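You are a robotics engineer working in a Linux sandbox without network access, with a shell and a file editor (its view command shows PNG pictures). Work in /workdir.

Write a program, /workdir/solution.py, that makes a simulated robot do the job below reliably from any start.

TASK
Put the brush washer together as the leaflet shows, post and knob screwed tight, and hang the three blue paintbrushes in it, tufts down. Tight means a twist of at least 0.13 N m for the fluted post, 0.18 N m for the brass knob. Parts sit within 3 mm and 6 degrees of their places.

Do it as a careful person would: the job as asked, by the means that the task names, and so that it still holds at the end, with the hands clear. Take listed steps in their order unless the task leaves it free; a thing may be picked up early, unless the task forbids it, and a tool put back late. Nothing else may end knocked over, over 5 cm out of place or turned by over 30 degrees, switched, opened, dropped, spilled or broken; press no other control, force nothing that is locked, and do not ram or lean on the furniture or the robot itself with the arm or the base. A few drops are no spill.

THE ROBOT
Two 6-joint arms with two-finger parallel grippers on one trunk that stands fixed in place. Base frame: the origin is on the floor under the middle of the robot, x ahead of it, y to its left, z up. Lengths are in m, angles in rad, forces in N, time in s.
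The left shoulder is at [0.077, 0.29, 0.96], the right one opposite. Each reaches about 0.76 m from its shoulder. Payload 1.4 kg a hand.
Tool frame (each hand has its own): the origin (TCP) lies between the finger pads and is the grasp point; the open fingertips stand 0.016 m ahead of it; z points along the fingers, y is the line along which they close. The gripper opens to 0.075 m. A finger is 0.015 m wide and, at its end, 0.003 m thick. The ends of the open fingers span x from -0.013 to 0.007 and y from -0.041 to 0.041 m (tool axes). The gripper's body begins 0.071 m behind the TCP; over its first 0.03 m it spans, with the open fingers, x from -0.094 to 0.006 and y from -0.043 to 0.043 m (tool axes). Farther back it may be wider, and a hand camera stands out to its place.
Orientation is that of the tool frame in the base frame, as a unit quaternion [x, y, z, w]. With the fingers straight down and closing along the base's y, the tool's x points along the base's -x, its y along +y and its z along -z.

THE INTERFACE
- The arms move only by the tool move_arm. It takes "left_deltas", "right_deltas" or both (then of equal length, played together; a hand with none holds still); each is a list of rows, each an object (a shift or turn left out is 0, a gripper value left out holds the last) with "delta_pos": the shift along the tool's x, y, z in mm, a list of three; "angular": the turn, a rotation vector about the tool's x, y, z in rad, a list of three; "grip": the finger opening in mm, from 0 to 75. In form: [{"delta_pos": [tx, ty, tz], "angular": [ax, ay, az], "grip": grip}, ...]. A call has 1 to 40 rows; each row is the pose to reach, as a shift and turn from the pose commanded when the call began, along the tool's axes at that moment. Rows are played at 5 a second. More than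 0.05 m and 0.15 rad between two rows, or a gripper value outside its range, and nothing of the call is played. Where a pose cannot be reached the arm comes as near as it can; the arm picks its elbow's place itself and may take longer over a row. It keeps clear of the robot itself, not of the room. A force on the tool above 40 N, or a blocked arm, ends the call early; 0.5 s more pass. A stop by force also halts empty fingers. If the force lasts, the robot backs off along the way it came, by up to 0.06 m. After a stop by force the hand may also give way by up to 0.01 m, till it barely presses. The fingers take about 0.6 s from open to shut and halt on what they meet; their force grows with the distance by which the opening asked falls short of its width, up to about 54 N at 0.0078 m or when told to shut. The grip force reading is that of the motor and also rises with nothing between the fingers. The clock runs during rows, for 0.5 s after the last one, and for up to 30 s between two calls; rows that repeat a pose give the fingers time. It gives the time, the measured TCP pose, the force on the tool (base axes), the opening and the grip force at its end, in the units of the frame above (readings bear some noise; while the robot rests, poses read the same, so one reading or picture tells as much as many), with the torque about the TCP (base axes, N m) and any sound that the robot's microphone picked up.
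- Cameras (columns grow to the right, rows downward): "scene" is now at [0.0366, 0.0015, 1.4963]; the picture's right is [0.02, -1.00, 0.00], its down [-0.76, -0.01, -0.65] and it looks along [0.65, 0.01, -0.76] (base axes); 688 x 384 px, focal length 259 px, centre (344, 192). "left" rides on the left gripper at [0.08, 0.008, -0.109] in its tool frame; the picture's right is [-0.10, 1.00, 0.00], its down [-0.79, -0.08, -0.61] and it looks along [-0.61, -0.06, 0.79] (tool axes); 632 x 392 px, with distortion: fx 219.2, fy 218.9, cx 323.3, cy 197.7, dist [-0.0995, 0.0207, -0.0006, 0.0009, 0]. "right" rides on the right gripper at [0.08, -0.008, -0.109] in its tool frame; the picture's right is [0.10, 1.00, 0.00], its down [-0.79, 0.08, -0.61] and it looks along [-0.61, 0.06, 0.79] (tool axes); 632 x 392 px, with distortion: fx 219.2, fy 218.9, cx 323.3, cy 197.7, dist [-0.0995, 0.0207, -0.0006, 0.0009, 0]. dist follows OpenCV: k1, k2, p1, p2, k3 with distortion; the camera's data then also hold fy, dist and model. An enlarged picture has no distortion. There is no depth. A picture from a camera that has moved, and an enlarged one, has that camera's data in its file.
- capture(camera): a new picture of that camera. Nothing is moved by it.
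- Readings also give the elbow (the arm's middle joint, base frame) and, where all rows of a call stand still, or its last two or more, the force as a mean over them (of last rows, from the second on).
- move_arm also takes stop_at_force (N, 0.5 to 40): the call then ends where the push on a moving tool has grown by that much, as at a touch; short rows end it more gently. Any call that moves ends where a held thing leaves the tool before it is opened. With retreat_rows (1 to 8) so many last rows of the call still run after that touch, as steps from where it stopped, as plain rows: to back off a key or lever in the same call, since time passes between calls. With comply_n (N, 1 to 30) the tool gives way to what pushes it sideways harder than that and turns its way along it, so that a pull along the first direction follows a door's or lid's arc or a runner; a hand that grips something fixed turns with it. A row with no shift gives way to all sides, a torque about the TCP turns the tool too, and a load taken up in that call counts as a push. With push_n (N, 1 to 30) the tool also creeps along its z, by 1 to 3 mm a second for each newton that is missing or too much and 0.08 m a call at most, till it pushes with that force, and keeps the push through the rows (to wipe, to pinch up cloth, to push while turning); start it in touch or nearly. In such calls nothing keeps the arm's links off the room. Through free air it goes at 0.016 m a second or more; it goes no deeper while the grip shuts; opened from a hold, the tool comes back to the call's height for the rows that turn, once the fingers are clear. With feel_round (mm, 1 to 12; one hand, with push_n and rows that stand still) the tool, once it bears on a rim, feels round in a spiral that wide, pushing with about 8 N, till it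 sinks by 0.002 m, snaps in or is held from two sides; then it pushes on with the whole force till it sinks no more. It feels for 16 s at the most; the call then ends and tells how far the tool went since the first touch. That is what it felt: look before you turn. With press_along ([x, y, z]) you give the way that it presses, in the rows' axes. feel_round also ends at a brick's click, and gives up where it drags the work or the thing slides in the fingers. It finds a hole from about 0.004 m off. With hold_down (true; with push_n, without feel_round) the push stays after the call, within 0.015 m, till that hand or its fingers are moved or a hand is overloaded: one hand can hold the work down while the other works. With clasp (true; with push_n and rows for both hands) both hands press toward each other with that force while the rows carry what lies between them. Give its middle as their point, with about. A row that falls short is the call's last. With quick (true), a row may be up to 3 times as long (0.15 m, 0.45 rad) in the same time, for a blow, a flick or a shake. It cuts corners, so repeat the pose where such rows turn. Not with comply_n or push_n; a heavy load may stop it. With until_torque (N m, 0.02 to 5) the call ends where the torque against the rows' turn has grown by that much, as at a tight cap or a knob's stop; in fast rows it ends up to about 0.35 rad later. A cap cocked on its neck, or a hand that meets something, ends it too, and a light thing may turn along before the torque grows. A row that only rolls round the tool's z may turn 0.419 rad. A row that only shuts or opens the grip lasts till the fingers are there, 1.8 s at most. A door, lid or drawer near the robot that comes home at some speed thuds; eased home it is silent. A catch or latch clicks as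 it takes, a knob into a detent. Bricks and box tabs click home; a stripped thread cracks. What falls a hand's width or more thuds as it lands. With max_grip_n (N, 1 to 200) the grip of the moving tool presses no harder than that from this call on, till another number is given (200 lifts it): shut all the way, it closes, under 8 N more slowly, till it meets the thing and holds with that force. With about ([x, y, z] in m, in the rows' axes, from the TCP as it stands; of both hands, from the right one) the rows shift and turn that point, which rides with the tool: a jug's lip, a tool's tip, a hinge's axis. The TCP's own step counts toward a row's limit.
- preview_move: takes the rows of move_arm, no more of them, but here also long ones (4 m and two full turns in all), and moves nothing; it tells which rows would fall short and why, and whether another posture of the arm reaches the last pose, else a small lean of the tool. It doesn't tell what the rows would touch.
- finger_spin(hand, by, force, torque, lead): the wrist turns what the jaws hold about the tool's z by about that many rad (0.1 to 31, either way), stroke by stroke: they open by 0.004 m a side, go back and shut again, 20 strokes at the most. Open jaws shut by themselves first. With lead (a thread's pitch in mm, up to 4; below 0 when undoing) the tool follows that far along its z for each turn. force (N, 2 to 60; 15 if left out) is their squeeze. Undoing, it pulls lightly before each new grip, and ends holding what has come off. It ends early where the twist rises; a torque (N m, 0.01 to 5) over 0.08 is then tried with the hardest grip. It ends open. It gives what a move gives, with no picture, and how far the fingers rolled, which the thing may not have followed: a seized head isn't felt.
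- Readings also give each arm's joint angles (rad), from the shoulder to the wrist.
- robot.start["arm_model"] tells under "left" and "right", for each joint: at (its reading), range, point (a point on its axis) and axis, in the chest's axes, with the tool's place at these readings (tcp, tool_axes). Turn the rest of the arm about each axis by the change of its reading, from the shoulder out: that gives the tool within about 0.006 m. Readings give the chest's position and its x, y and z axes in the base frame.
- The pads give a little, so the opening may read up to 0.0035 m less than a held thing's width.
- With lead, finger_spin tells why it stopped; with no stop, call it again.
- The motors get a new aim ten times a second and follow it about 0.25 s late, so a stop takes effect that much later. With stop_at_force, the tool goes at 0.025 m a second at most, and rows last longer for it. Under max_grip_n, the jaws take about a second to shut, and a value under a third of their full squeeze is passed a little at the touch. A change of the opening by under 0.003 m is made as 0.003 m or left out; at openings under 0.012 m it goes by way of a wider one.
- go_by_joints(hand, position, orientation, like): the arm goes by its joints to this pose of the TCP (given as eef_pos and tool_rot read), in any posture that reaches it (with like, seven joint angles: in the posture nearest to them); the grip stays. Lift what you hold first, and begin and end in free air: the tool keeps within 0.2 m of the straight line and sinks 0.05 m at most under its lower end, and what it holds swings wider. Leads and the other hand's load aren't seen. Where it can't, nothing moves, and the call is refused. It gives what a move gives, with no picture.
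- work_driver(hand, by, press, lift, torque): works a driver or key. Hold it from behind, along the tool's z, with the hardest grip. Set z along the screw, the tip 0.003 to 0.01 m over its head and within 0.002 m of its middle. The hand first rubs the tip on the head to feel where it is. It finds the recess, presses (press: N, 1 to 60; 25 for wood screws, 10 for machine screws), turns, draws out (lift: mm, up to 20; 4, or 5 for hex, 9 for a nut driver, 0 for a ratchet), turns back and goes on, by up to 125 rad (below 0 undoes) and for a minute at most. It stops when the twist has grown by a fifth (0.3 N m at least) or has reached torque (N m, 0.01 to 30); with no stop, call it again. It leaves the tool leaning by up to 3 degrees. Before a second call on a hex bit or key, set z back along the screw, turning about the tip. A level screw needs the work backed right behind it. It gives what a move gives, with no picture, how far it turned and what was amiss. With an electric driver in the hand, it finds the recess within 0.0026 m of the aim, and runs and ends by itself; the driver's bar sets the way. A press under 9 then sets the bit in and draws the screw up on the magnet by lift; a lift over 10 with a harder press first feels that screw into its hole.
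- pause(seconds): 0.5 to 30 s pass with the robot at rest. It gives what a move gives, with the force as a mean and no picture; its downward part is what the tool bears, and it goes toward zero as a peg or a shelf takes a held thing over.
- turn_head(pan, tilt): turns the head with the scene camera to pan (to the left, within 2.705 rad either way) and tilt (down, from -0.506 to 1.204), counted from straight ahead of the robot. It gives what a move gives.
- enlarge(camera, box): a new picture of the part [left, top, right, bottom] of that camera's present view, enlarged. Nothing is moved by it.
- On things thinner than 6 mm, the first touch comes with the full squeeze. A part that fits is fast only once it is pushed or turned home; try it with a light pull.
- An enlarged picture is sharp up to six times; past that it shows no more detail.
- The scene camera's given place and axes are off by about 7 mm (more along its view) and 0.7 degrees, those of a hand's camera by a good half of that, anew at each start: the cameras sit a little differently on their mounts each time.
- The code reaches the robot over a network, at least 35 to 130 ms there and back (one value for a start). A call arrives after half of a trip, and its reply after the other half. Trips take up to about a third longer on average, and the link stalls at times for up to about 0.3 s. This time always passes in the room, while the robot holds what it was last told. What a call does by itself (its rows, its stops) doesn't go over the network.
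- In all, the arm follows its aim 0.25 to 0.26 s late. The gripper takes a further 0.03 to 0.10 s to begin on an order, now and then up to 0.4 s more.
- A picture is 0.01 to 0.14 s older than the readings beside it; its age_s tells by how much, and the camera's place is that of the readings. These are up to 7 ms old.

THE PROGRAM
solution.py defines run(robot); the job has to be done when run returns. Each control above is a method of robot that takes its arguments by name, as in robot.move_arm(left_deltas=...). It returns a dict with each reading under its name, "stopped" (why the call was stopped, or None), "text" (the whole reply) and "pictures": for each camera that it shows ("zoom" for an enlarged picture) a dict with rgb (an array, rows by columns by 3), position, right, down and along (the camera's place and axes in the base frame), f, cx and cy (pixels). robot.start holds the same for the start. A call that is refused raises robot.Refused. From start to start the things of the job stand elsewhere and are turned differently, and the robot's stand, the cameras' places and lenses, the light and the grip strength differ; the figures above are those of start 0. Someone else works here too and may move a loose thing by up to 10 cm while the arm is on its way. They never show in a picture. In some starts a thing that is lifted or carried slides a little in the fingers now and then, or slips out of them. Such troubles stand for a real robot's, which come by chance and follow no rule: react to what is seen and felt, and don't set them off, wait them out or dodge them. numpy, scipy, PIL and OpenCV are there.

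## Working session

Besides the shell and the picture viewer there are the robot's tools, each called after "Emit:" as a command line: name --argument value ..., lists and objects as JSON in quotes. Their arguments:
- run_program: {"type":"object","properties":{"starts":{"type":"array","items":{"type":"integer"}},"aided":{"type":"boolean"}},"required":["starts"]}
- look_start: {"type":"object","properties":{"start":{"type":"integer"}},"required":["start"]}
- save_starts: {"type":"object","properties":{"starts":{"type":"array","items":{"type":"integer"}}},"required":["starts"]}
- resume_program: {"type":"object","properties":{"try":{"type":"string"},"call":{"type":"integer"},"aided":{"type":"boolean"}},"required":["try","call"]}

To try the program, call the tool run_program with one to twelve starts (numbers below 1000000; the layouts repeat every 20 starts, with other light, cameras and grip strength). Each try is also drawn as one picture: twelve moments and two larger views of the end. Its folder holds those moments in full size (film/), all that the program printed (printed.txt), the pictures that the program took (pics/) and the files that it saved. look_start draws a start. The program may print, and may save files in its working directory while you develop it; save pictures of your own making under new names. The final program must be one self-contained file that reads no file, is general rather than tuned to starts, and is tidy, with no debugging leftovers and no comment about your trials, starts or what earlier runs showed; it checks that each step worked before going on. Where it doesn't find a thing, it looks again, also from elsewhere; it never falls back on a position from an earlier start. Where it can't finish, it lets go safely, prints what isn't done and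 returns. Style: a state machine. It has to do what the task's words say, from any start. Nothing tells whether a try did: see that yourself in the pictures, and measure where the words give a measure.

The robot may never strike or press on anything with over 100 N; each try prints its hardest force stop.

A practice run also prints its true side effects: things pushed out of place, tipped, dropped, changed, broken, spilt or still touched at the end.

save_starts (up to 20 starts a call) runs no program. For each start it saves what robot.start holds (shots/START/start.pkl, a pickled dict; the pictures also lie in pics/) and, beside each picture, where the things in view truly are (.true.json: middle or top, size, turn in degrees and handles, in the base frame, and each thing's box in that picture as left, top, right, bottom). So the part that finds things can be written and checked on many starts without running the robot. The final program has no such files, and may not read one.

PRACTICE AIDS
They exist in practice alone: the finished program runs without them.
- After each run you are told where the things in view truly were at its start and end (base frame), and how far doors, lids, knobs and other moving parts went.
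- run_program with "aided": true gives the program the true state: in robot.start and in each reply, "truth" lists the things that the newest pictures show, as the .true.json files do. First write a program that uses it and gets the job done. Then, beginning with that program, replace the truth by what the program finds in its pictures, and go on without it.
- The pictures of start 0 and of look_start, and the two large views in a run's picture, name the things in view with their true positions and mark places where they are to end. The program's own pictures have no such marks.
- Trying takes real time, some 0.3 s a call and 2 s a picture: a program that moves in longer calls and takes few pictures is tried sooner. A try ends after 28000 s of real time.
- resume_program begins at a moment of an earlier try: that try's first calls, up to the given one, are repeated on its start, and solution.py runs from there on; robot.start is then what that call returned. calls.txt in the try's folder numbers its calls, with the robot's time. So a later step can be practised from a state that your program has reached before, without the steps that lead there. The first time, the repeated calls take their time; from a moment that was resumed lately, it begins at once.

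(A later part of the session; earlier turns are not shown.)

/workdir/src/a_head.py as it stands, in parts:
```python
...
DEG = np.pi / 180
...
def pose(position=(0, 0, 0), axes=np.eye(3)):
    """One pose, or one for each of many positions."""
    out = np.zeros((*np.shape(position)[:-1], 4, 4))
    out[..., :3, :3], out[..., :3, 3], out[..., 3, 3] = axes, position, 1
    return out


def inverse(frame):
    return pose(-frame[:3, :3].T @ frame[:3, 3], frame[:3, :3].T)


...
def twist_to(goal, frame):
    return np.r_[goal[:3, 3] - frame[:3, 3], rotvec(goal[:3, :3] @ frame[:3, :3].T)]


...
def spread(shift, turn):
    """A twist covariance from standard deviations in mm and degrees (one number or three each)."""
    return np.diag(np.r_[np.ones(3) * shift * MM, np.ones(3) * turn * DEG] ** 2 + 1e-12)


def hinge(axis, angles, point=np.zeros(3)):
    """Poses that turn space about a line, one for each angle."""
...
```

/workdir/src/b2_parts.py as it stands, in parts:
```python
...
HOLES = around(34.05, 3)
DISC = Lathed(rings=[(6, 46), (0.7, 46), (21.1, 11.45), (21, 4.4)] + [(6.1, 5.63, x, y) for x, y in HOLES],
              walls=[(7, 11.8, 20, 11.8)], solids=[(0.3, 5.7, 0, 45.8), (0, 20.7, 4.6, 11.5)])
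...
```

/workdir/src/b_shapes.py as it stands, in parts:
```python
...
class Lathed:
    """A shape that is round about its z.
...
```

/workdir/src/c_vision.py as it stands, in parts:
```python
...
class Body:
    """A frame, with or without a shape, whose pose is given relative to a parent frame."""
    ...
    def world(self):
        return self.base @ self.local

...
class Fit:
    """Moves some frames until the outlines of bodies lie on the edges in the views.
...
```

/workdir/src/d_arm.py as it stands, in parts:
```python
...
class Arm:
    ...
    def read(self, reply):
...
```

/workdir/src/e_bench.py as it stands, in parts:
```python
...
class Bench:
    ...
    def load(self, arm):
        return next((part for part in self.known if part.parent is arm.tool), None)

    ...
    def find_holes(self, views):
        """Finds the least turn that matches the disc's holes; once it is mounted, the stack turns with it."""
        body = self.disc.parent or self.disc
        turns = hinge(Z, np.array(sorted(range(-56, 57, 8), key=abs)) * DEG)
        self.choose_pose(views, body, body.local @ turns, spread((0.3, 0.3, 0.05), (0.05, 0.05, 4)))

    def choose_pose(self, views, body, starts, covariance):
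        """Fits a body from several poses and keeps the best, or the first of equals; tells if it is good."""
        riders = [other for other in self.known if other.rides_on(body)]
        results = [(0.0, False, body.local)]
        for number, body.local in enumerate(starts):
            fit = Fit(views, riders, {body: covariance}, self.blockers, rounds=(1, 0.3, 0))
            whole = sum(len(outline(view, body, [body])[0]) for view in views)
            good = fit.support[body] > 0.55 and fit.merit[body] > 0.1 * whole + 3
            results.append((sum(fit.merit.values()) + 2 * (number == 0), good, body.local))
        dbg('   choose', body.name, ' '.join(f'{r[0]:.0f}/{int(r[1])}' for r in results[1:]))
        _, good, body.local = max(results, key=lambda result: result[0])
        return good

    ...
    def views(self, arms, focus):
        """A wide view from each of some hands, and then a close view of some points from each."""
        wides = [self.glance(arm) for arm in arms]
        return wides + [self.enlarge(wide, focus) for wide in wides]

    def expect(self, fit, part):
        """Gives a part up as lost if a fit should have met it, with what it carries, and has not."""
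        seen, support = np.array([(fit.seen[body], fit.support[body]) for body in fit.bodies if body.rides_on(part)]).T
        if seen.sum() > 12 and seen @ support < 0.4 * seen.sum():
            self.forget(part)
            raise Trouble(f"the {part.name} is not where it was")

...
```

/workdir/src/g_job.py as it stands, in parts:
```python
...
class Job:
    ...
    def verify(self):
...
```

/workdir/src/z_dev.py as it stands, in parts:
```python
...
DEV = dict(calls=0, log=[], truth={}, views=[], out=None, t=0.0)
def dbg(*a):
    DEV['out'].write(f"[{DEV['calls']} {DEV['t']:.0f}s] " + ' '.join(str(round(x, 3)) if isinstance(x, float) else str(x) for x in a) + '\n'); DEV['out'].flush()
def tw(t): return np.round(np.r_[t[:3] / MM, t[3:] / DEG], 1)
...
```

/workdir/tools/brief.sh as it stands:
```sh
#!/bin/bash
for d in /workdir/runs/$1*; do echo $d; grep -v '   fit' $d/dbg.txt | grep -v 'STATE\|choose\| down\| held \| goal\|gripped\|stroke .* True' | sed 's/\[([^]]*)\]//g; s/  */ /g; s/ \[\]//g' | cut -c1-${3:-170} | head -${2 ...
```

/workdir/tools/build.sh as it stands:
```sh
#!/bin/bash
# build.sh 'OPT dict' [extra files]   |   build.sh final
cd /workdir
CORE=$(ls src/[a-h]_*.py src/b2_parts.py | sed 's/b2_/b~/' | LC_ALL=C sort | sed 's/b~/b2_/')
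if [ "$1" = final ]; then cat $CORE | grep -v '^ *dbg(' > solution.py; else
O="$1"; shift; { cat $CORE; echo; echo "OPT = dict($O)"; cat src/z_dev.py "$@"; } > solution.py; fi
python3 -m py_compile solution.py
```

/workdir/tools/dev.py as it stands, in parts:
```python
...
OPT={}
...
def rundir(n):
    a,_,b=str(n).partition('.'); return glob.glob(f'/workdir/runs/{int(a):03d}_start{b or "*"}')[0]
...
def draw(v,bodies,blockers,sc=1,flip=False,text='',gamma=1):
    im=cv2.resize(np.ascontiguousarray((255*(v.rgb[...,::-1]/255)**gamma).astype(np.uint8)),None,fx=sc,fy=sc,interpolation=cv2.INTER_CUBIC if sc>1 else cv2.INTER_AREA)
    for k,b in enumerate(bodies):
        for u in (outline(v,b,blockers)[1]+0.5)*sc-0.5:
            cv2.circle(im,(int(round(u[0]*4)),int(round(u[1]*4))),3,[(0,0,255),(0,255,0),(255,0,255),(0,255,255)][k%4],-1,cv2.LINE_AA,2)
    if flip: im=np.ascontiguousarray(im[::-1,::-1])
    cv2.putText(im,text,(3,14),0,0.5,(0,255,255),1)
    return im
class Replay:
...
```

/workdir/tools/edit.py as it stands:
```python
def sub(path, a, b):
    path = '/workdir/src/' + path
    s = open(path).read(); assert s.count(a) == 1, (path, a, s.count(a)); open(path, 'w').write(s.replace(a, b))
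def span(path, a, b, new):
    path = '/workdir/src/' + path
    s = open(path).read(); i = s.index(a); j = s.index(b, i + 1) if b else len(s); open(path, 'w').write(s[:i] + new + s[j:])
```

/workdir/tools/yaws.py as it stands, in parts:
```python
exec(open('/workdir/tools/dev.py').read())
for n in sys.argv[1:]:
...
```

```bash
cd /workdir && python3 - <<'EOF'
exec(open('/workdir/tools/edit.py').read())
sub('e_bench.py', 'if seen.sum() > 12 and seen @ support < 0.4 * seen.sum():', 'if seen @ support < 0.47 * seen.sum() - 5:')
EOF
cat > /tmp/r11.py <<'EOF'
exec(open('/workdir/tools/dev.py').read())
OPT['fits']=0; DEV['out']=io.StringIO(); os.makedirs('/tmp/w2/st',exist_ok=True); os.chdir('/tmp/w2'); ims=[]
for d in sorted(glob.glob('/workdir/runs/02[35]_*'))[int(sys.argv[1])::2]:
    r=d.split('/')[-1].replace('_start','.'); rob=Replay(r)
    for f in sorted(glob.glob(d+'/st/*_verify.pkl')):
        n=int(f[-15:-11]); job=load(f,rob)
        if job.part.name=='knob':
            t=[t for k in range(n,n+3) for t in rob.log[k][2].get('truth') or [] if 'disc' in t['name']][-1]
            err=lambda b: round((np.arctan2(b.disc.world[1,0],b.disc.world[0,0])/DEG-t['yaw']+30)%120-60,1)
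            out=[f'before {err(job.bench)}']
            for off in (0,-40,30):
                rob.at=n; job=load(f,rob); b=job.bench; b.pot.local=b.pot.local@hinge(Z,off*DEG); DEV['out']=io.StringIO(); job.verify()
                sc=sorted(int(x.split('/')[0]) for x in DEV['out'].getvalue().split('choose pot')[1].split())
                out.append(f'{err(b)} {[s-sc[len(sc)//2] for s in sc[::-1][:5]]}')
            print(r,*out)
            if r=='023.20':
                rob.at=n; job=load(f,rob); b=job.bench; job.verify(); rob.at=n; vs=b.views([job.arm],job.part.skin); cv2.imwrite('/tmp/o.png',np.hstack([draw(v,[b.disc],b.blockers,1,True,gamma=0.6) for v in vs]))
EOF
python3 /tmp/r11.py 0 > /tmp/a.txt & python3 /tmp/r11.py 1; wait; cat /tmp/a.txt
```

```text
023.23 before 17.5 -0.4 [45, 43, 15, 11, 9] -0.4 [47, 45, 42, 8, 3] -0.4 [17, 14, 10, 2, 2]
023.28 before 21.0 -0.1 [41, 41, 11, 9, 7] -0.1 [42, 41, 41, 11, 9] -0.1 [45, 44, 43, 9, 8]
023.32 before 13.7 42.9 [9, 7, 7, 6, 5] -0.0 [62, 62, 61, 48, 47] -58.6 [14, 11, 9, 8, 7]
023.37 before 17.0 0.5 [46, 44, 10, 8, 6] 0.3 [44, 41, 39, 9, 3] 0.5 [31, 27, 23, 6, 4]
023.39 before 16.3 0.1 [67, 66, 66, 16, 15] 0.0 [40, 39, 38, 11, 9] 0.2 [93, 93, 93, 46, 31]
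023.55 before 19.1 0.2 [41, 39, 39, 37, 36] 0.3 [38, 36, 36, 30, 30] 0.9 [41, 35, 34, 13, 12]
023.20 before 20.1 0.6 [46, 45, 41, 21, 18] -56.8 [20, 17, 14, 13, 11] 0.1 [12, 10, 10, 3, 2]Traceback (most recent call last):
  File "/tmp/r11.py", line 17, in <module>
    rob.at=n; job=load(f,rob); b=job.bench; job.verify(); rob.at=n; vs=b.views([job.arm],job.part.skin); cv2.imwrite('/tmp/o.png',np.hstack([draw(v,[b.disc],b.blockers,1,True,gamma=0.6) for v in vs]))
                                                                                                                                  ~~~~~~~~~^^^^^^^^^^^^^^^^^^^^^^^^^^^^^^^^^^^^^^^^^^^^^^^^^^^^^^^^^^^^
    return _nx.concatenate(arrs, 1, dtype=dtype, casting=casting)
           ~~~~~~~~~~~~~~~^^^^^^^^^^^^^^^^^^^^^^^^^^^^^^^^^^^^^^^
ValueError: all the input array dimensions except for the concatenation axis must match exactly, but along dimension 0, the array at index 0 has size 392 and the array at index 1 has size 389
```

```bash
cd /workdir && python3 - <<'EOF'
exec(open('/workdir/tools/edit.py').read())
span('e_bench.py', '        turns = hinge(Z, np.array(sorted(range(-56', '    def choose_pose', '''        holes = Body(np.eye(4), DISC_HOLES, self.disc)
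        marks = [holes, *(brush for brush in self.brushes if brush.parent is body)]
        blockers = [holes, *(other for other in self.blockers if other is not self.disc)]
        results = []
        for body.local in body.local @ hinge(Z, np.arange(-60, 60, 3) * DEG):
            fit = Fit(views, marks, {body: spread(0.1, (0.02, 0.02, 2))}, blockers, rounds=(1, 0))
            results.append((sum(fit.merit.values()), body.local))
        dbg('   choose holes', ' '.join(f'{r[0]:.0f}' for r in results))
        body.local = max(results, key=lambda result: result[0])[1]

''')
span('b2_parts.py', 'DISC = Lathed', 'KNOB = ', '''HOLE_RINGS = [(6.1, 5.63, x, y) for x, y in HOLES]
DISC_SOLIDS = [(0.3, 5.7, 0, 45.8), (0, 20.7, 4.6, 11.5)]
DISC = Lathed(rings=[(6, 46), (0.7, 46), (21.1, 11.45), (21, 4.4), *HOLE_RINGS], walls=[(7, 11.8, 20, 11.8)],
              solids=DISC_SOLIDS)
DISC_HOLES = Lathed(rings=HOLE_RINGS, walls=[], solids=DISC_SOLIDS)
''')
EOF
sed -i "s/choose pot/choose holes/; /if r=='023.20'/,\$d" /tmp/r11.py
python3 /tmp/r11.py 0 > /tmp/a.txt & python3 /tmp/r11.py 1; wait; cat /tmp/a.txt; python3 /tmp/r5.py
```

```text
023.23 before 17.5 -0.4 [40, 40, 39, 39, 2] -0.4 [37, 37, 37, 37, 35] -0.4 [40, 39, 39, 39, 3]
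023.28 before 21.0 -0.3 [38, 38, 38, 37, 7] 0.1 [35, 34, 34, 34, 33] -0.4 [37, 37, 37, 37, 35]
023.32 before 13.7 -0.1 [45, 44, 44, 44, 43] -0.2 [44, 44, 44, 43, 43] -0.1 [44, 44, 44, 44, 44]
023.37 before 17.0 0.4 [39, 38, 38, 38, 38] 0.5 [38, 38, 38, 38, 37] 0.2 [42, 40, 40, 40, 39]
023.39 before 16.3 0.3 [51, 51, 51, 51, 51] 0.2 [51, 51, 50, 50, 48] 0.3 [52, 51, 51, 51, 51]
023.55 before 19.1 0.3 [27, 26, 26, 26, 9] 0.2 [32, 32, 32, 32, 10] 1.8 [21, 21, 21, 21, 12]
023.20 before 20.1 -0.1 [32, 32, 32, 31, 30] -0.1 [32, 31, 31, 30, 30] -0.2 [25, 24, 23, 21, 6]
023.24 before 17.3 -0.3 [49, 49, 49, 49, 49] -0.1 [48, 48, 47, 47, 40] -0.2 [49, 48, 48, 48, 3]
023.29 before 19.4 0.3 [38, 37, 37, 37, 2] 0.3 [35, 35, 35, 35, 34] 0.4 [33, 32, 32, 32, 1]
023.34 before 18.7 0.4 [18, 18, 18, 18, 6] -0.2 [19, 18, 18, 18, 18] 1.1 [16, 15, 15, 8, 8]
023.38 before 19.6 -0.1 [37, 37, 36, 36, 36] -0.1 [34, 34, 34, 34, 33] -0.1 [36, 36, 36, 35, 35]
023.51 before 15.0 -0.5 [37, 37, 36, 36, 3] -0.3 [39, 39, 39, 39, 5] -0.7 [31, 30, 29, 27, 22]
025.202 before 16.2 -0.4 [41, 41, 41, 41, 41] -0.5 [40, 40, 39, 39, 37] -0.4 [41, 41, 40, 40, 40]
025.217 before 17.1 0.2 [44, 43, 43, 43, 43] 0.1 [44, 44, 44, 43, 43] 0.3 [43, 43, 42, 42, 42]
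[2064  768]
{'pot': 53, 'sieve': 13, 'disc': 41, 'knob': 22, 'brush': -3, 'post': 0} 122.64802259576459 [422.73   6.04 742.11] [57, -63]
[0 0s]    choose pot 130/1 -2/0 -12/0 -12/0 127/1
[0 0s]    choose holes -9 -9 -13 -14 -12 -13 -12 -12 -12 -12 -13 -13 -13 -13 -10 -10 -10 -11 -11 -8 -8 -8 -9 -9 -8 -8 15 17 40 40 40 40 40 41 2 1 -5 -5 -4 -4
True
[422.55   6.06 741.84] [88, -32]
```

```bash
cd /workdir && tools/build.sh final && python3 tools/lint.py; tools/build.sh ""
```

```text
unused arg edges eye
```

Emit:
run_program --starts '[308,305,317,304,310,311,312,313,314,316,318,319]' --aided true

```text
start 308: the program ran to its end; ended at 1330 s after 715 calls; force stops 0; side effects: none; picture: runs/026_start308/film.png
truly, at the start (base frame, m): washer sieve middle [0.248, 0.112, 0.753], turned 95.0 degrees; brush holder disc middle [0.458, 0.077, 0.752], turned -22.0 degrees; blue paintbrush middle [0.359, -0.265, 0.758], turned -90.0 degrees; blue paintbrush middle [0.359, -0.34, 0.758], turned -90.0 degrees; blue paintbrush middle [0.359, -0.415, 0.758], turned -90.0 degrees; fluted post middle [0.29, 0.215, 0.787], turned -90.0 degrees; brass knob middle [0.47, 0.284, 0.75], turned -34.0 degrees; washer pot middle [0.37, -0.095, 0.767], turned -90.0 degrees; brush washer board middle [0.34, -0.095, 0.744], turned -90.0 degrees; brush washer leaflet middle [0.649, -0.136, 0.863], turned -92.0 degrees
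truly, at the end (base frame, m): washer sieve middle [0.371, -0.096, 0.771], turned 49.0 degrees; brush holder disc middle [0.369, -0.096, 0.853], turned -76.0 degrees; blue paintbrush middle [0.338, -0.103, 0.868], turned -21.0 degrees; blue paintbrush middle [0.38, -0.063, 0.868], turned -120.0 degrees; blue paintbrush middle [0.393, -0.119, 0.868], turned -52.0 degrees; fluted post middle [0.37, -0.096, 0.828], turned -83.0 degrees; brass knob middle [0.37, -0.096, 0.872], turned -83.0 degrees; washer pot middle [0.37, -0.096, 0.767], turned -94.0 degrees; brush washer board middle [0.34, -0.095, 0.744], turned -90.0 degrees
Setback: the right arm stopped in row 6 (right hand): the held thing left the tool; the commanded pose is now the measured one
The post is tightened with 0.35 N m.
The knob is tightened with 0.34 N m.
The brush washer is put together and the brushes hang in it.

start 305: the program ran to its end; ended at 1315 s after 675 calls; force stops 0; side effects: none; picture: runs/026_start305/film.png
truly, at the start (base frame, m): washer sieve middle [0.231, -0.018, 0.753], turned -171.0 degrees; brush holder disc middle [0.485, 0.274, 0.752], turned 169.0 degrees; blue paintbrush middle [0.359, -0.215, 0.758], turned -90.0 degrees; blue paintbrush middle [0.359, -0.29, 0.758], turned -90.0 degrees; blue paintbrush middle [0.359, -0.365, 0.758], turned -90.0 degrees; fluted post middle [0.29, 0.265, 0.787], turned -90.0 degrees; brass knob middle [0.29, 0.363, 0.75], turned 159.0 degrees; washer pot middle [0.37, -0.045, 0.767], turned -90.0 degrees; brush washer board middle [0.34, -0.045, 0.744], turned -90.0 degrees; brush washer leaflet middle [0.667, -0.067, 0.863], turned -84.0 degrees
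truly, at the end (base frame, m): washer sieve middle [0.375, -0.041, 0.771], turned -150.0 degrees; brush holder disc middle [0.375, -0.042, 0.853], turned 52.0 degrees; blue paintbrush middle [0.344, -0.054, 0.868], turned -85.0 degrees; blue paintbrush middle [0.402, -0.061, 0.868], turned -56.0 degrees; blue paintbrush middle [0.381, -0.008, 0.868], turned -116.0 degrees; fluted post middle [0.375, -0.042, 0.828], turned -90.0 degrees; brass knob middle [0.375, -0.042, 0.872], turned 62.0 degrees
The post is tightened with 0.34 N m.
The knob is tightened with 0.34 N m.
The brush washer is put together and the brushes hang in it.

start 317: the program ran to its end; ended at 1343 s after 747 calls; force stops 0; side effects: none; picture: runs/026_start317/film.png
truly, at the start (base frame, m): washer sieve middle [0.252, 0.175, 0.753], turned 71.0 degrees; brush holder disc middle [0.488, 0.269, 0.752], turned 9.0 degrees; blue paintbrush middle [0.359, -0.215, 0.758], turned -90.0 degrees; blue paintbrush middle [0.359, -0.29, 0.758], turned -90.0 degrees; blue paintbrush middle [0.359, -0.365, 0.758], turned -90.0 degrees; fluted post middle [0.29, 0.265, 0.787], turned -90.0 degrees; brass knob middle [0.348, 0.225, 0.75], turned 120.0 degrees; washer pot middle [0.37, -0.045, 0.767], turned -90.0 degrees; brush washer board middle [0.34, -0.045, 0.744], turned -90.0 degrees; brush washer leaflet middle [0.681, -0.058, 0.863], turned -100.0 degrees
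truly, at the end (base frame, m): washer sieve middle [0.37, -0.042, 0.771], turned 33.0 degrees; brush holder disc middle [0.37, -0.043, 0.853], turned -65.0 degrees; blue paintbrush middle [0.34, -0.057, 0.868], turned -71.0 degrees; blue paintbrush middle [0.375, -0.008, 0.868], turned -114.0 degrees; blue paintbrush middle [0.399, -0.062, 0.868], turned -55.0 degrees; fluted post middle [0.37, -0.043, 0.828], turned -86.0 degrees; brass knob middle [0.37, -0.043, 0.872], turned 75.0 degrees
The post is tightened with 0.34 N m.
The knob is tightened with 0.33 N m.
The brush washer is put together and the brushes hang in it.

start 304: the program ran to its end; ended at 1323 s after 697 calls; force stops 0; side effects: none; picture: runs/026_start304/film.png
truly, at the start (base frame, m): washer sieve middle [0.31, 0.147, 0.753], turned -144.0 degrees; brush holder disc middle [0.445, 0.205, 0.752], turned 168.0 degrees; blue paintbrush middle [0.36, -0.165, 0.758], turned -90.0 degrees; blue paintbrush middle [0.36, -0.24, 0.758], turned -90.0 degrees; blue paintbrush middle [0.36, -0.315, 0.758], turned -90.0 degrees; fluted post middle [0.29, 0.315, 0.787], turned -90.0 degrees; brass knob middle [0.215, 0.343, 0.75], turned 67.0 degrees; washer pot middle [0.37, 0.005, 0.767], turned -90.0 degrees; brush washer board middle [0.34, 0.005, 0.744], turned -90.0 degrees; brush washer leaflet middle [0.656, 0.078, 0.863], turned -88.0 degrees
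truly, at the end (base frame, m): washer sieve middle [0.37, 0.009, 0.771], turned -169.0 degrees; brush holder disc middle [0.37, 0.009, 0.853], turned 176.0 degrees; blue paintbrush middle [0.339, -0.007, 0.868], turned -94.0 degrees; blue paintbrush middle [0.397, -0.01, 0.868], turned -43.0 degrees; blue paintbrush middle [0.373, 0.043, 0.868], turned -108.0 degrees; fluted post middle [0.369, 0.009, 0.828], turned -179.0 degrees; brass knob middle [0.369, 0.009, 0.872], turned 12.0 degrees
The post is tightened with 0.35 N m.
The knob is tightened with 0.34 N m.
The brush washer is put together and the brushes hang in it.

start 310: the program ran to its end; ended at 1385 s after 777 calls; force stops 0; side effects: none; picture: runs/026_start310/film.png
truly, at the start (base frame, m): washer sieve middle [0.355, 0.168, 0.753], turned -79.0 degrees; brush holder disc middle [0.52, 0.121, 0.752], turned 165.0 degrees; blue paintbrush middle [0.46, -0.215, 0.758], turned -90.0 degrees; blue paintbrush middle [0.46, -0.29, 0.758], turned -90.0 degrees; blue paintbrush middle [0.46, -0.365, 0.758], turned -90.0 degrees; fluted post middle [0.39, 0.265, 0.787], turned -90.0 degrees; brass knob middle [0.463, 0.341, 0.75], turned -121.0 degrees; washer pot middle [0.47, -0.045, 0.767], turned -90.0 degrees; brush washer board middle [0.44, -0.045, 0.744], turned -90.0 degrees
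truly, at the end (base frame, m): washer sieve middle [0.468, -0.046, 0.771], turned -95.0 degrees; brush holder disc middle [0.468, -0.046, 0.853], turned 165.0 degrees; blue paintbrush middle [0.459, -0.214, 0.758], turned -90.0 degrees; blue paintbrush middle [0.478, -0.013, 0.868], turned -123.0 degrees; blue paintbrush middle [0.498, -0.061, 0.87], turned -59.0 degrees; fluted post middle [0.468, -0.045, 0.828], turned -121.0 degrees; brass knob middle [0.468, -0.045, 0.872], turned -165.0 degrees
The post is tightened with 0.34 N m.
Setback: the disc is not where it was
The knob is tightened with 0.34 N m.
Setback: the brush is not where it was
Setback: the brush cannot be taken as it lies
Setback: the brush cannot be taken as it lies
Setback: the brush cannot be taken as it lies
Setback: the brush cannot be taken as it lies
Setback: the brush cannot be taken as it lies
Setback: the brush cannot be taken as it lies
Setback: the brush cannot be taken as it lies
Setback: the brush cannot be taken as it lies
Setback: the brush cannot be taken as it lies
Setback: the brush cannot be taken as it lies
Setback: the brush cannot be taken as it lies
Setback: the brush cannot be taken as it lies
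Not done: brush, brush

start 311: the program ran to its end; ended at 1320 s after 695 calls; force stops 0; side effects: none; picture: runs/026_start311/film.png
truly, at the start (base frame, m): washer sieve middle [0.226, 0.281, 0.753], turned 103.0 degrees; brush holder disc middle [0.439, 0.27, 0.752], turned 125.0 degrees; blue paintbrush middle [0.359, -0.065, 0.758], turned -90.0 degrees; blue paintbrush middle [0.359, -0.14, 0.758], turned -90.0 degrees; blue paintbrush middle [0.359, -0.215, 0.758], turned -90.0 degrees; fluted post middle [0.29, 0.415, 0.787], turned -90.0 degrees; brass knob middle [0.312, 0.371, 0.75], turned -143.0 degrees; washer pot middle [0.37, 0.105, 0.767], turned -90.0 degrees; brush washer board middle [0.34, 0.105, 0.744], turned -90.0 degrees; brush washer leaflet middle [0.67, 0.056, 0.863], turned -95.0 degrees
truly, at the end (base frame, m): washer sieve middle [0.371, 0.107, 0.771], turned 141.0 degrees; brush holder disc middle [0.371, 0.106, 0.853], turned 66.0 degrees; blue paintbrush middle [0.403, 0.093, 0.868], turned -27.0 degrees; blue paintbrush middle [0.345, 0.087, 0.868], turned -46.0 degrees; blue paintbrush middle [0.368, 0.141, 0.868], turned -101.0 degrees; fluted post middle [0.371, 0.107, 0.828], turned -161.0 degrees; brass knob middle [0.371, 0.107, 0.872], turned 153.0 degrees; washer pot middle [0.371, 0.107, 0.767], turned -94.0 degrees; brush washer board middle [0.34, 0.105, 0.744], turned -90.0 degrees
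The post is tightened with 0.33 N m.
The knob is tightened with 0.34 N m.
The brush washer is put together and the brushes hang in it.

start 312: the program ran to its end; ended at 1327 s after 709 calls; force stops 0; side effects: none; picture: runs/026_start312/film.png
truly, at the start (base frame, m): washer sieve middle [0.321, 0.191, 0.753], turned 157.0 degrees; brush holder disc middle [0.512, 0.262, 0.752], turned -63.0 degrees; blue paintbrush middle [0.409, -0.115, 0.758], turned -90.0 degrees; blue paintbrush middle [0.409, -0.19, 0.758], turned -90.0 degrees; blue paintbrush middle [0.409, -0.265, 0.758], turned -90.0 degrees; fluted post middle [0.34, 0.365, 0.787], turned -90.0 degrees; brass knob middle [0.407, 0.374, 0.75], turned -66.0 degrees; washer pot middle [0.42, 0.055, 0.767], turned -90.0 degrees; brush washer board middle [0.39, 0.055, 0.744], turned -90.0 degrees
truly, at the end (base frame, m): washer sieve middle [0.424, 0.057, 0.771], turned 133.0 degrees; brush holder disc middle [0.424, 0.056, 0.853], turned -65.0 degrees; blue paintbrush middle [0.394, 0.042, 0.868], turned -58.0 degrees; blue paintbrush middle [0.452, 0.038, 0.868], turned -61.0 degrees; blue paintbrush middle [0.427, 0.091, 0.868], turned -113.0 degrees; fluted post middle [0.423, 0.057, 0.828], turned -121.0 degrees; brass knob middle [0.423, 0.057, 0.872], turned -101.0 degrees
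The post is tightened with 0.33 N m.
The knob is tightened with 0.34 N m.
The brush washer is put together and the brushes hang in it.

start 313: the program ran to its end; ended at 1300 s after 798 calls; force stops 0; side effects: none; picture: runs/026_start313/film.png
truly, at the start (base frame, m): washer sieve middle [0.337, 0.102, 0.753], turned 12.0 degrees; brush holder disc middle [0.598, 0.186, 0.752], turned 177.0 degrees; blue paintbrush middle [0.459, -0.265, 0.758], turned -90.0 degrees; blue paintbrush middle [0.459, -0.34, 0.758], turned -90.0 degrees; blue paintbrush middle [0.459, -0.415, 0.758], turned -90.0 degrees; fluted post middle [0.39, 0.215, 0.787], turned -90.0 degrees; brass knob middle [0.448, 0.168, 0.75], turned -11.0 degrees; washer pot middle [0.47, -0.095, 0.767], turned -90.0 degrees; brush washer board middle [0.44, -0.095, 0.744], turned -90.0 degrees
truly, at the end (base frame, m): washer sieve middle [0.47, -0.096, 0.771], turned -18.0 degrees; brush holder disc middle [0.469, -0.095, 0.853], turned 158.0 degrees; blue paintbrush middle [0.459, -0.264, 0.758], turned -90.0 degrees; blue paintbrush middle [0.483, -0.064, 0.868], turned -131.0 degrees; blue paintbrush middle [0.5, -0.117, 0.87], turned -81.0 degrees; fluted post middle [0.469, -0.095, 0.828], turned -129.0 degrees; brass knob middle [0.469, -0.095, 0.872], turned -55.0 degrees
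The post is tightened with 0.37 N m.
The knob is tightened with 0.38 N m.
Setback: the brush is not where it was
Setback: the brush cannot be taken as it lies
Setback: the brush cannot be taken as it lies
Setback: the brush cannot be taken as it lies
Setback: the brush cannot be taken as it lies
Setback: the brush cannot be taken as it lies
Setback: the brush cannot be taken as it lies
Setback: the brush cannot be taken as it lies
Setback: the brush cannot be taken as it lies
Setback: the brush cannot be taken as it lies
Setback: the brush cannot be taken as it lies
Setback: the brush cannot be taken as it lies
Setback: the brush cannot be taken as it lies
Setback: the brush cannot be taken as it lies
Not done: brush, brush

start 314: the program ran to its end; ended at 1657 s after 1002 calls; force stops 0; side effects: none; picture: runs/026_start314/film.png
truly, at the start (base frame, m): washer sieve middle [0.391, 0.191, 0.753], turned -64.0 degrees; brush holder disc middle [0.631, 0.164, 0.752], turned 5.0 degrees; blue paintbrush middle [0.51, -0.165, 0.758], turned -90.0 degrees; blue paintbrush middle [0.51, -0.24, 0.758], turned -90.0 degrees; blue paintbrush middle [0.51, -0.315, 0.758], turned -90.0 degrees; fluted post middle [0.44, 0.315, 0.787], turned -90.0 degrees; brass knob middle [0.616, 0.391, 0.75], turned -41.0 degrees
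truly, at the end (base frame, m): washer sieve middle [0.52, 0.004, 0.771], turned -75.0 degrees; brush holder disc middle [0.52, 0.004, 0.853], turned -70.0 degrees; blue paintbrush middle [0.488, -0.007, 0.868], turned -126.0 degrees; blue paintbrush middle [0.526, 0.039, 0.868], turned -107.0 degrees; blue paintbrush middle [0.545, -0.016, 0.868], turned -60.0 degrees; fluted post middle [0.52, 0.005, 0.828], turned -111.0 degrees; brass knob middle [0.52, 0.005, 0.872], turned -61.0 degrees
The post is tightened with 0.37 N m.
The knob is tightened with 0.36 N m.
The brush washer is put together and the brushes hang in it.

start 316: the program ran to its end; ended at 1312 s after 716 calls; force stops 0; side effects: none; picture: runs/026_start316/film.png
truly, at the start (base frame, m): washer sieve middle [0.289, 0.285, 0.753], turned -17.0 degrees; brush holder disc middle [0.503, 0.319, 0.752], turned -77.0 degrees; blue paintbrush middle [0.409, -0.065, 0.758], turned -90.0 degrees; blue paintbrush middle [0.409, -0.14, 0.758], turned -90.0 degrees; blue paintbrush middle [0.409, -0.215, 0.758], turned -90.0 degrees; fluted post middle [0.34, 0.415, 0.787], turned -90.0 degrees; brass knob middle [0.306, 0.481, 0.75], turned -128.0 degrees; washer pot middle [0.42, 0.105, 0.767], turned -90.0 degrees; brush washer board middle [0.39, 0.105, 0.744], turned -90.0 degrees
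truly, at the end (base frame, m): washer sieve middle [0.42, 0.105, 0.771], turned -107.0 degrees; brush holder disc middle [0.421, 0.106, 0.853], turned -59.0 degrees; blue paintbrush middle [0.393, 0.089, 0.868], turned -73.0 degrees; blue paintbrush middle [0.45, 0.089, 0.868], turned -32.0 degrees; blue paintbrush middle [0.42, 0.14, 0.868], turned -97.0 degrees; fluted post middle [0.42, 0.106, 0.828], turned -107.0 degrees; brass knob middle [0.42, 0.106, 0.872], turned -157.0 degrees; washer pot middle [0.42, 0.106, 0.767], turned -94.0 degrees; brush washer board middle [0.39, 0.105, 0.744], turned -90.0 degrees
The post is tightened with 0.34 N m.
The knob is tightened with 0.34 N m.
The brush washer is put together and the brushes hang in it.

start 318: the program ran to its end; ended at 1317 s after 704 calls; force stops 0; side effects: none; picture: runs/026_start318/film.png
truly, at the start (base frame, m): washer sieve middle [0.293, 0.213, 0.753], turned -117.0 degrees; brush holder disc middle [0.486, 0.249, 0.752], turned -13.0 degrees; blue paintbrush middle [0.41, -0.165, 0.758], turned -90.0 degrees; blue paintbrush middle [0.41, -0.24, 0.758], turned -90.0 degrees; blue paintbrush middle [0.41, -0.315, 0.758], turned -90.0 degrees; fluted post middle [0.34, 0.315, 0.787], turned -90.0 degrees; brass knob middle [0.525, 0.335, 0.75], turned 97.0 degrees; washer pot middle [0.42, 0.005, 0.767], turned -90.0 degrees; brush washer board middle [0.39, 0.005, 0.744], turned -90.0 degrees; brush washer leaflet middle [0.709, 0.055, 0.863], turned -86.0 degrees
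truly, at the end (base frame, m): washer sieve middle [0.421, 0.006, 0.771], turned -124.0 degrees; brush holder disc middle [0.421, 0.006, 0.853], turned -64.0 degrees; blue paintbrush middle [0.392, -0.008, 0.868], turned -64.0 degrees; blue paintbrush middle [0.45, -0.012, 0.868], turned -55.0 degrees; blue paintbrush middle [0.425, 0.041, 0.868], turned -105.0 degrees; fluted post middle [0.421, 0.007, 0.828], turned -124.0 degrees; brass knob middle [0.421, 0.007, 0.872], turned 65.0 degrees
The post is tightened with 0.33 N m.
The knob is tightened with 0.33 N m.
The brush washer is put together and the brushes hang in it.

start 319: the program ran to its end; ended at 1353 s after 743 calls; force stops 0; side effects: none; picture: runs/026_start319/film.png
truly, at the start (base frame, m): washer sieve middle [0.322, 0.039, 0.753], turned -104.0 degrees; brush holder disc middle [0.541, 0.339, 0.752], turned -9.0 degrees; blue paintbrush middle [0.459, -0.065, 0.758], turned -90.0 degrees; blue paintbrush middle [0.459, -0.14, 0.758], turned -90.0 degrees; blue paintbrush middle [0.459, -0.215, 0.758], turned -90.0 degrees; fluted post middle [0.39, 0.415, 0.787], turned -90.0 degrees; brass knob middle [0.4, 0.457, 0.75], turned 101.0 degrees; washer pot middle [0.47, 0.105, 0.767], turned -90.0 degrees; brush washer board middle [0.44, 0.105, 0.744], turned -90.0 degrees
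truly, at the end (base frame, m): washer sieve middle [0.47, 0.107, 0.771], turned -99.0 degrees; brush holder disc middle [0.469, 0.107, 0.853], turned -65.0 degrees; blue paintbrush middle [0.438, 0.092, 0.868], turned -90.0 degrees; blue paintbrush middle [0.497, 0.089, 0.868], turned -60.0 degrees; blue paintbrush middle [0.473, 0.142, 0.868], turned -110.0 degrees; fluted post middle [0.469, 0.107, 0.828], turned -109.0 degrees; brass knob middle [0.469, 0.107, 0.872], turned 77.0 degrees
Setback: the sieve is not where it was
The post is tightened with 0.34 N m.
The knob is tightened with 0.36 N m.
The brush washer is put together and the brushes hang in it.
```

```bash
cd /workdir && for s in 310 313; do grep -v '   fit\|choose' runs/026_start$s/dbg.txt | grep -m1 -B16 -A8 'TROUBLE.*brush' | cut -c1-260; grep 'plan brush' runs/026_start$s/dbg.txt | grep -v STATE | head -4; echo; done; tools/brief.sh 026_start314 60 150
```

```text
[614 1227s] down [ 0.08  0.72 37.53] 0.081 [ 0.4 -0.3  0.9] [ 1.8  0.1 -0.4  0.2 -0.3  0.1]
[615 1228s] down [-0.18  0.5  33.11] 0.1 [-0.4  0.2 -0.6] [ 2.   0.1 -0.   0.2 -0.2  0.1]
[616 1230s] down [-0.11  0.16 29.  ] 0.0 [0.3 0.1 0.5] [ 2.   0.4  0.1  0.2 -0.3  0.2]
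[617 1231s] down [ 0.43 -0.27 24.39] 0.061 [ 0.2 -0.1  1.5] [ 1.4  0.8  0.7  0.2 -0.4  0.2]
[618 1232s] down [ 0.37  0.5  21.06] 0.06 [ 0.4 -0.2  0.5] [ 1.5  0.   0.   0.2 -0.4  0.2]
[619 1233s] down [ 0.12  0.28 16.95] 0.06 [ 1.   0.5 -1.2] [ 1.7  0.3  0.1  0.2 -0.4  0.2]
[620 1235s] down [ 0.25  0.36 12.84] 0.069 [-0.7 -0.1 -0.2] [ 1.6  0.2  0.2  0.2 -0.4  0. ]
[621 1236s] down [0.03 0.82 8.7 ] 0.058 [-0.9 -0.8 -0.1] [ 1.8 -0.3  0.4  0.2 -0.4  0.2]
[622 1237s] down [0.28 0.19 3.7 ] 0.058 [0.2 0.5 0.3] [ 1.6  0.   1.4  0.2 -0.4  0.2]
[623 1239s] down [0.1  0.18 0.6 ] 0.086 [0.1 0.3 0.2] [ 1.7  0.   0.5  0.2 -0.3  0. ]
[624 1240s] down [1.07 0.59 0.22] 0.664 [ 0.2 -0.2  1.1] [ 0.8 -0.3 -3.1 -0.   0.3  0.2]
[625 1241s] down [1.37 0.72 0.17] 1.307 [-1.4 -1.   1.7] [ 0.  -0.6 -7.  -0.3  1.2 -0. ]
[629 1241s] held 0.0148 [ 0.1  0.  -0.2 -0.  -0.1  0. ] 0.913
[629 1241s] lowered [1.29 0.27 0.42] 1.48
[629 1241s] STATE release brush
[632 1250s] STATE verify brush
[636 1250s] TROUBLE verify the brush is not where it was
[636 1250s] STATE recover brush
[639 1255s] STATE search brush
[648 1267s] FOUND brush [ 631.2  -104.09  758.36] [-0.1   0.99  0.  ] [(0.459, -0.214, 0.758, -90.0, 90), (0.478, -0.013, 0.868, -123.0, 0), (0.498, -0.061, 0.87, -59.0, 24)]
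[651 1276s] STATE plan brush
[652 1284s] plan brush right -0.038 lean -110.0
[652 1284s] TROUBLE plan the brush cannot be taken as it lies
[652 1284s] STATE recover brush
[655 1290s] STATE search brush
[503 1068s] plan brush right 0.671 lean 80.0
[574 1170s] plan brush right 0.681 lean 80.0
[652 1284s] plan brush right -0.038 lean -110.0
[663 1291s] plan brush right -0.038 lean -110.0

[624 1150s] down [ 0.17  0.55 36.92] 0.35 [0.3 0.3 1. ] [-0.7  1.5  0.2  0.3 -0.2  0. ]
[625 1151s] down [-0.11  0.05 33.43] 0.263 [-0.8 -0.3  0.3] [-0.4  2.  -0.3  0.2 -0.1 -0.1]
[626 1152s] down [-0.06  0.13 29.42] 0.376 [0.  0.2 0.6] [-0.5  1.9 -0.3  0.2 -0.  -0. ]
[627 1154s] down [-0.34  0.22 24.7 ] 0.337 [ 0.5 -0.4  0.4] [-0.2  1.8  0.4  0.2 -0.1 -0.2]
[628 1155s] down [-0.49  0.1  21.19] 0.378 [ 1.   0.6 -0.1] [-0.   1.9 -0.   0.2 -0.  -0. ]
[629 1156s] down [-0.56 -0.32 17.06] 0.348 [0.5 0.1 0.3] [ 0.   2.3  0.1  0.3 -0.2  0. ]
[630 1157s] down [-0.32 -0.14 12.44] 0.349 [-0.7  0.6  0.1] [ 0.   2.3  0.7  0.4 -0.1  0. ]
[631 1158s] down [-0.28 -0.65  8.53] 0.274 [0.  1.5 0.5] [ 0.   2.8  0.6  0.3 -0.1  0.1]
[632 1159s] down [-0.26  0.24  5.24] 0.158 [-0.4 -0.5 -0.1] [ 0.1  2.2 -0.1  0.1 -0.1  0. ]
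[633 1160s] down [-0.12 -0.19  1.11] 0.049 [ 0.4 -0.6  0.2] [-0.   2.6  0.   0.2 -0.2  0.2]
[634 1162s] down [ 0.7   0.63 -0.04] 0.799 [-1.4  0.8  0.7] [-0.9  1.8 -2.7 -0.   0.6 -0. ]
[635 1163s] down [1.6  0.55 0.32] 1.477 [-0.5 -0.7  2.3] [-2.1  1.7 -7.  -0.2  1.6 -0.2]
[639 1163s] held 0.0144 [ 1.   0.3  1.6 -0.  -0.1  0.1] 0.915
[639 1163s] lowered [0.55 1.36 0.75] 1.733
[639 1163s] STATE release brush
[642 1170s] STATE verify brush
[646 1170s] TROUBLE verify the brush is not where it was
[646 1170s] STATE recover brush
[649 1175s] STATE search brush
[658 1187s] FOUND brush [ 666.24 -105.62  758.21] [ 0.07 -1.   -0.  ] [(0.459, -0.264, 0.758, -90.0, 90), (0.483, -0.064, 0.868, -131.0, 0), (0.5, -0.117, 0.87, -81.0, 23)]
[661 1195s] STATE plan brush
[662 1203s] plan brush left -0.017 lean -110.0
[662 1203s] TROUBLE plan the brush cannot be taken as it lies
[662 1203s] STATE recover brush
[665 1208s] STATE search brush
[516 1005s] plan brush right 0.671 lean 80.0
[580 1093s] plan brush right 0.643 lean 80.0
[662 1203s] plan brush left -0.017 lean -110.0
[673 1210s] plan brush left -0.017 lean -110.0

/workdir/runs/026_start314
[29 65s] plan sieve left 0.971 lean 25.0
[73 116s] lowered [ 0.18 -0.85 0.11] 0.361
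[80 124s] seated sieve [ 0.19 -0.8 0.08] 0.072 
[82 136s] plan post left 0.961 lean 25.0
[120 184s] lowered [0.78 0.2 5.18] 1.867
[127 211s] sweep right 11 30.01
[254 497s] STOP stopped in row 12 (right hand): the torque grew by the amount asked; the commanded pose is now the measured one
[254 497s] stroke 14 11 42.946 False [ 0.04 0.01 -0.05] [ 1.2 -0.3 0.2] 
[277 529s] tighten 42.446 [ 0. 0. -0.04 0.12 0.06 0.08 0.17 0.16 0.18 0.22 0.26 0.24 0.26 0.29 0.28 0.24 0.38 0.49] [-1.1 -0.5 18.8] 
[284 545s] seated post [-0.09 -0.25 0.53] 0.3 
[285 551s] plan disc left 0.938 lean 30.0
[325 602s] lowered [-0.53 -0.91 30.71] 0.231
[346 621s] lowered [-0.38 -2.05 31.24] 0.359
[369 644s] lowered [ 0.84 -0.64 30.64] 0.117
[393 668s] lowered [-0.02 0.58 3.58] 0.274
[408 683s] lowered [-0.04 -0.69 -0.04] 0.604
[415 691s] seated disc [ 0.03 -0.69 -0.01] 0.059 
[417 703s] plan knob left 0.935 lean 30.0
[467 760s] lowered [-0.18 -2.31 9.87] 0.482
[488 779s] lowered [-0.25 -1.61 9.82] 0.367
[510 799s] lowered [0.08 0.38 7.29] 0.48
[517 824s] sweep right 9 30.01
[763 1316s] STOP stopped in row 16 (right hand): the torque grew by the amount asked; the commanded pose is now the measured one
[763 1316s] stroke 26 9 122.244 False [ 0.14 -0.06 0.03] [-0.3 0.5 -0.7] 
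[797 1361s] tighten 122.0 [0. 0. 0. 0.05 0.03 0.07 0.09 0.07 0.13 0.12 0.13 0.1 0.17 0.19 0.2 0.24 0.18 0.21 0.38 0.25 0.29 0.32 0.34 0.31 0.42] [ 2.7
[804 1376s] seated knob [-0.24 0.22 -0.09] 0.221 
[805 1382s] plan brush right 0.621 lean 90.0
[858 1447s] lowered [-0.31 1.51 0.31] 0.71
[865 1454s] seated brush [0.21 0.93 0.3 ] 0.087 
[867 1469s] plan brush right 0.415 lean 90.0
[918 1532s] lowered [-0.72 0.69 0.52] 1.693
[925 1540s] seated brush [0.01 0.11 0.19] 0.053 
[927 1553s] plan brush right 0.618 lean 90.0
[988 1632s] lowered [0.21 0.75 0.16] 0.885
[995 1640s] seated brush [ 0.29 -0.33 0.13] 0.022 
[1001 1650s] seated brush [0.09 1.07 0.26] 0.147 
[1001 1650s] seated brush [-0.41 1.17 0.34] 0.289 
[1001 1650s] seated brush [ 0.11 -0.2 0.12] 0.042 
```

```bash
cd /workdir && cat > /tmp/r12.py <<'EOF'
exec(open('/workdir/tools/dev.py').read())
for r,lo,hi in (('26.310',623,637),('26.313',633,647)):
    log=pickle.load(open(rundir(r)+'/log.pkl','rb')); P0=None
    for k in range(lo,hi):
        n,kw,x=log[k]
        if n=='move_arm':
            P=pose(x['right_eef_pos'],Rotation.from_quat(x['right_tool_rot']).as_matrix()); P0=P if P0 is None else P0
            print(k,len(kw['right_deltas']),{a:np.round(b,2) for a,b in kw['right_deltas'][-1].items()},tw(twist_to(inverse(P0)@P,np.eye(4))),x['right_opening'],x['right_contact_force'],x['right_joint angles'])
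        elif x.get('truth'): print(k,[(t['centre'],t['tilt']) for t in x['truth'] if 'paintbrush' in t['name'] and t['centre'][2]>.8])
EOF
python3 /tmp/r12.py; python3 tools/see.py 26.310 -r -c2 628 629 635 636; sed -n 1,40p tools/see.py
```

```text
623 3 {'delta_pos': array([3.94, 0.18, 0.56]), 'angular': array([-0.,  0.,  0.])} [0. 0. 0. 0. 0. 0.] 0.0148 [0.1, 0.3, 0.2] [0.384, 0.543, 0.0, 2.428, -1.237, 1.236, -0.086]
624 3 {'delta_pos': array([3.94, 0.18, 0.56]), 'angular': array([-0.,  0.,  0.])} [ 0.3 -0.3  1.   0.2 -0.5 -0.2] 0.0148 [0.2, -0.2, 1.1] [0.384, 0.555, 0.0, 2.428, -1.262, 1.237, -0.086]
625 4 {'delta_pos': array([3.99, 0.28, 0.1 ]), 'angular': array([-0.,  0.,  0.])} [ 0.3 -0.4  1.3  0.  -1.1 -0.5] 0.0148 [-1.4, -1.0, 1.7] [0.384, 0.567, 0.0, 2.428, -1.285, 1.232, -0.087]
626 [([0.478, -0.013, 0.868], 0), ([0.493, -0.07, 0.869], 1)]
627 [([0.478, -0.013, 0.868], 0), ([0.493, -0.07, 0.869], 1)]
628 [([0.478, -0.013, 0.868], 0), ([0.493, -0.07, 0.869], 1)]
629 [([0.478, -0.013, 0.868], 0), ([0.493, -0.07, 0.869], 1)]
630 3 {'delta_pos': array([-6.97,  0.29, -0.65]), 'angular': array([ 0.  , -0.02, -0.01])} [-0.1  0.3  1.6  0.1 -1.3 -0.3] 0.0148 [0.0, 0.2, -0.9] [0.386, 0.565, 0.0, 2.429, -1.288, 1.236, -0.084]
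631 2 {'delta_pos': array([0., 0., 0.]), 'angular': array([0., 0., 0.]), 'grip': np.float64(28.0)} [ 0.   0.5  1.6 -0.1 -1.3 -0.3] 0.0277 [-0.2, 0.2, -0.1] [0.386, 0.565, 0.0, 2.429, -1.288, 1.236, -0.084]
632 13 {'delta_pos': array([ -0.54,  -1.22, -70.23]), 'angular': array([ 0.,  0., -0.])} [  5.   -0.2 -68.7   0.   -0.4   0. ] 0.0277 [0.1, 0.3, -0.4] [0.295, 0.412, 0.0, 2.7, -1.382, 1.147, -0.098]
633 [([0.478, -0.013, 0.868], 0), ([0.498, -0.061, 0.87], 24)]
634 [([0.478, -0.013, 0.868], 0), ([0.498, -0.061, 0.87], 24)]
635 [([0.478, -0.013, 0.868], 0), ([0.498, -0.061, 0.87], 24)]
636 [([0.478, -0.013, 0.868], 0), ([0.498, -0.061, 0.87], 24)]
633 3 {'delta_pos': array([3.93, 0.08, 0.64]), 'angular': array([-0.,  0.,  0.])} [0. 0. 0. 0. 0. 0.] 0.0144 [0.4, -0.6, 0.2] [0.194, 0.511, 0.0, 2.471, -1.208, 0.972, -0.127]
634 3 {'delta_pos': array([3.93, 0.08, 0.64]), 'angular': array([-0.,  0.,  0.])} [ 1.  -0.   1.3 -0.1 -0.7 -0.5] 0.0144 [-1.4, 0.8, 0.7] [0.195, 0.525, 0.0, 2.471, -1.236, 0.972, -0.127]
635 4 {'delta_pos': array([3.96, 0.11, 0.27]), 'angular': array([-0.,  0.,  0.])} [ 0.6 -0.7  1.8 -0.1 -1.2 -1. ] 0.0144 [-0.5, -0.7, 2.3] [0.194, 0.538, 0.0, 2.473, -1.26, 0.97, -0.129]
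636 [([0.483, -0.063, 0.868], 0), ([0.49, -0.12, 0.869], 2)]
637 [([0.483, -0.063, 0.868], 0), ([0.49, -0.12, 0.869], 2)]
638 [([0.483, -0.063, 0.868], 0), ([0.49, -0.12, 0.869], 2)]
639 [([0.483, -0.063, 0.868], 0), ([0.49, -0.12, 0.869], 2)]
640 3 {'delta_pos': array([-6.91, -2.72, -0.92]), 'angular': array([ 0.  , -0.02, -0.02])} [ 0.6 -1.8  1.2 -0.1 -1.4 -0.9] 0.0144 [-0.1, 0.8, -0.3] [0.19, 0.539, 0.0, 2.471, -1.262, 0.965, -0.129]
641 2 {'delta_pos': array([0., 0., 0.]), 'angular': array([0., 0., 0.]), 'grip': np.float64(28.0)} [ 0.4 -1.8  1.1 -0.1 -1.6 -1.1] 0.0276 [-0.6, -0.1, 0.7] [0.19, 0.541, 0.0, 2.475, -1.272, 0.967, -0.129]
642 12 {'delta_pos': array([  0.97,  -0.3 , -60.15]), 'angular': array([ 0.,  0., -0.])} [  6.8  -1.5 -58.8  -0.   -0.6  -0.8] 0.0276 [0.5, -0.1, -1.0] [0.066, 0.417, 0.0, 2.669, -1.302, 0.846, -0.168]
643 [([0.483, -0.064, 0.868], 0), ([0.5, -0.117, 0.87], 23)]
644 [([0.483, -0.064, 0.868], 0), ([0.5, -0.117, 0.87], 23)]
645 [([0.483, -0.064, 0.868], 0), ([0.5, -0.117, 0.87], 23)]
646 [([0.483, -0.064, 0.868], 0), ([0.5, -0.117, 0.87], 23)]
# see.py run [-r] [-cN] [-sSIZE] numbers...   (-r: raw)
exec(open('/workdir/tools/dev.py').read())
n=sys.argv[1]; log=readlog(n); stubs={s.number:s for s in load(rundir(n)+'/views.pkl')}; ims=[]; cols=3; size=520; raw=False
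for a in sys.argv[2:]:
    if a=='-r': raw=not raw; continue
    if a.startswith('-c'): cols=int(a[2:]); continue
    if a.startswith('-s'): size=int(a[2:]); continue
    lo,hi=(a.split(':')*2)[:2]
    for k in sorted(stubs):
        if not int(lo)<=k<=int(hi): continue
        s=stubs[k]; p=withrgb(list(log[k][2]['pictures'].values())[0]); v=View(p,Body(s.state[0])); B=[(Body(w,sh),f) for sh,w,f in s.state[1]]; cam=log[k][1]['camera']
        ims.append(draw(v,[b for b,f in B if f and not raw],[b for b,f in B],min(size/v.size[0],size*0.7/v.size[1]),cam!='scene',f'{k} {cam}',0.8))
cv2.imwrite('/workdir/v/a.png',grid(ims,min(cols,len(ims))))
```

```bash
cd /workdir && python3 tools/see.py 26.310 -r -c2 -s740 628 629 635 636
```

```text
(no output)
```

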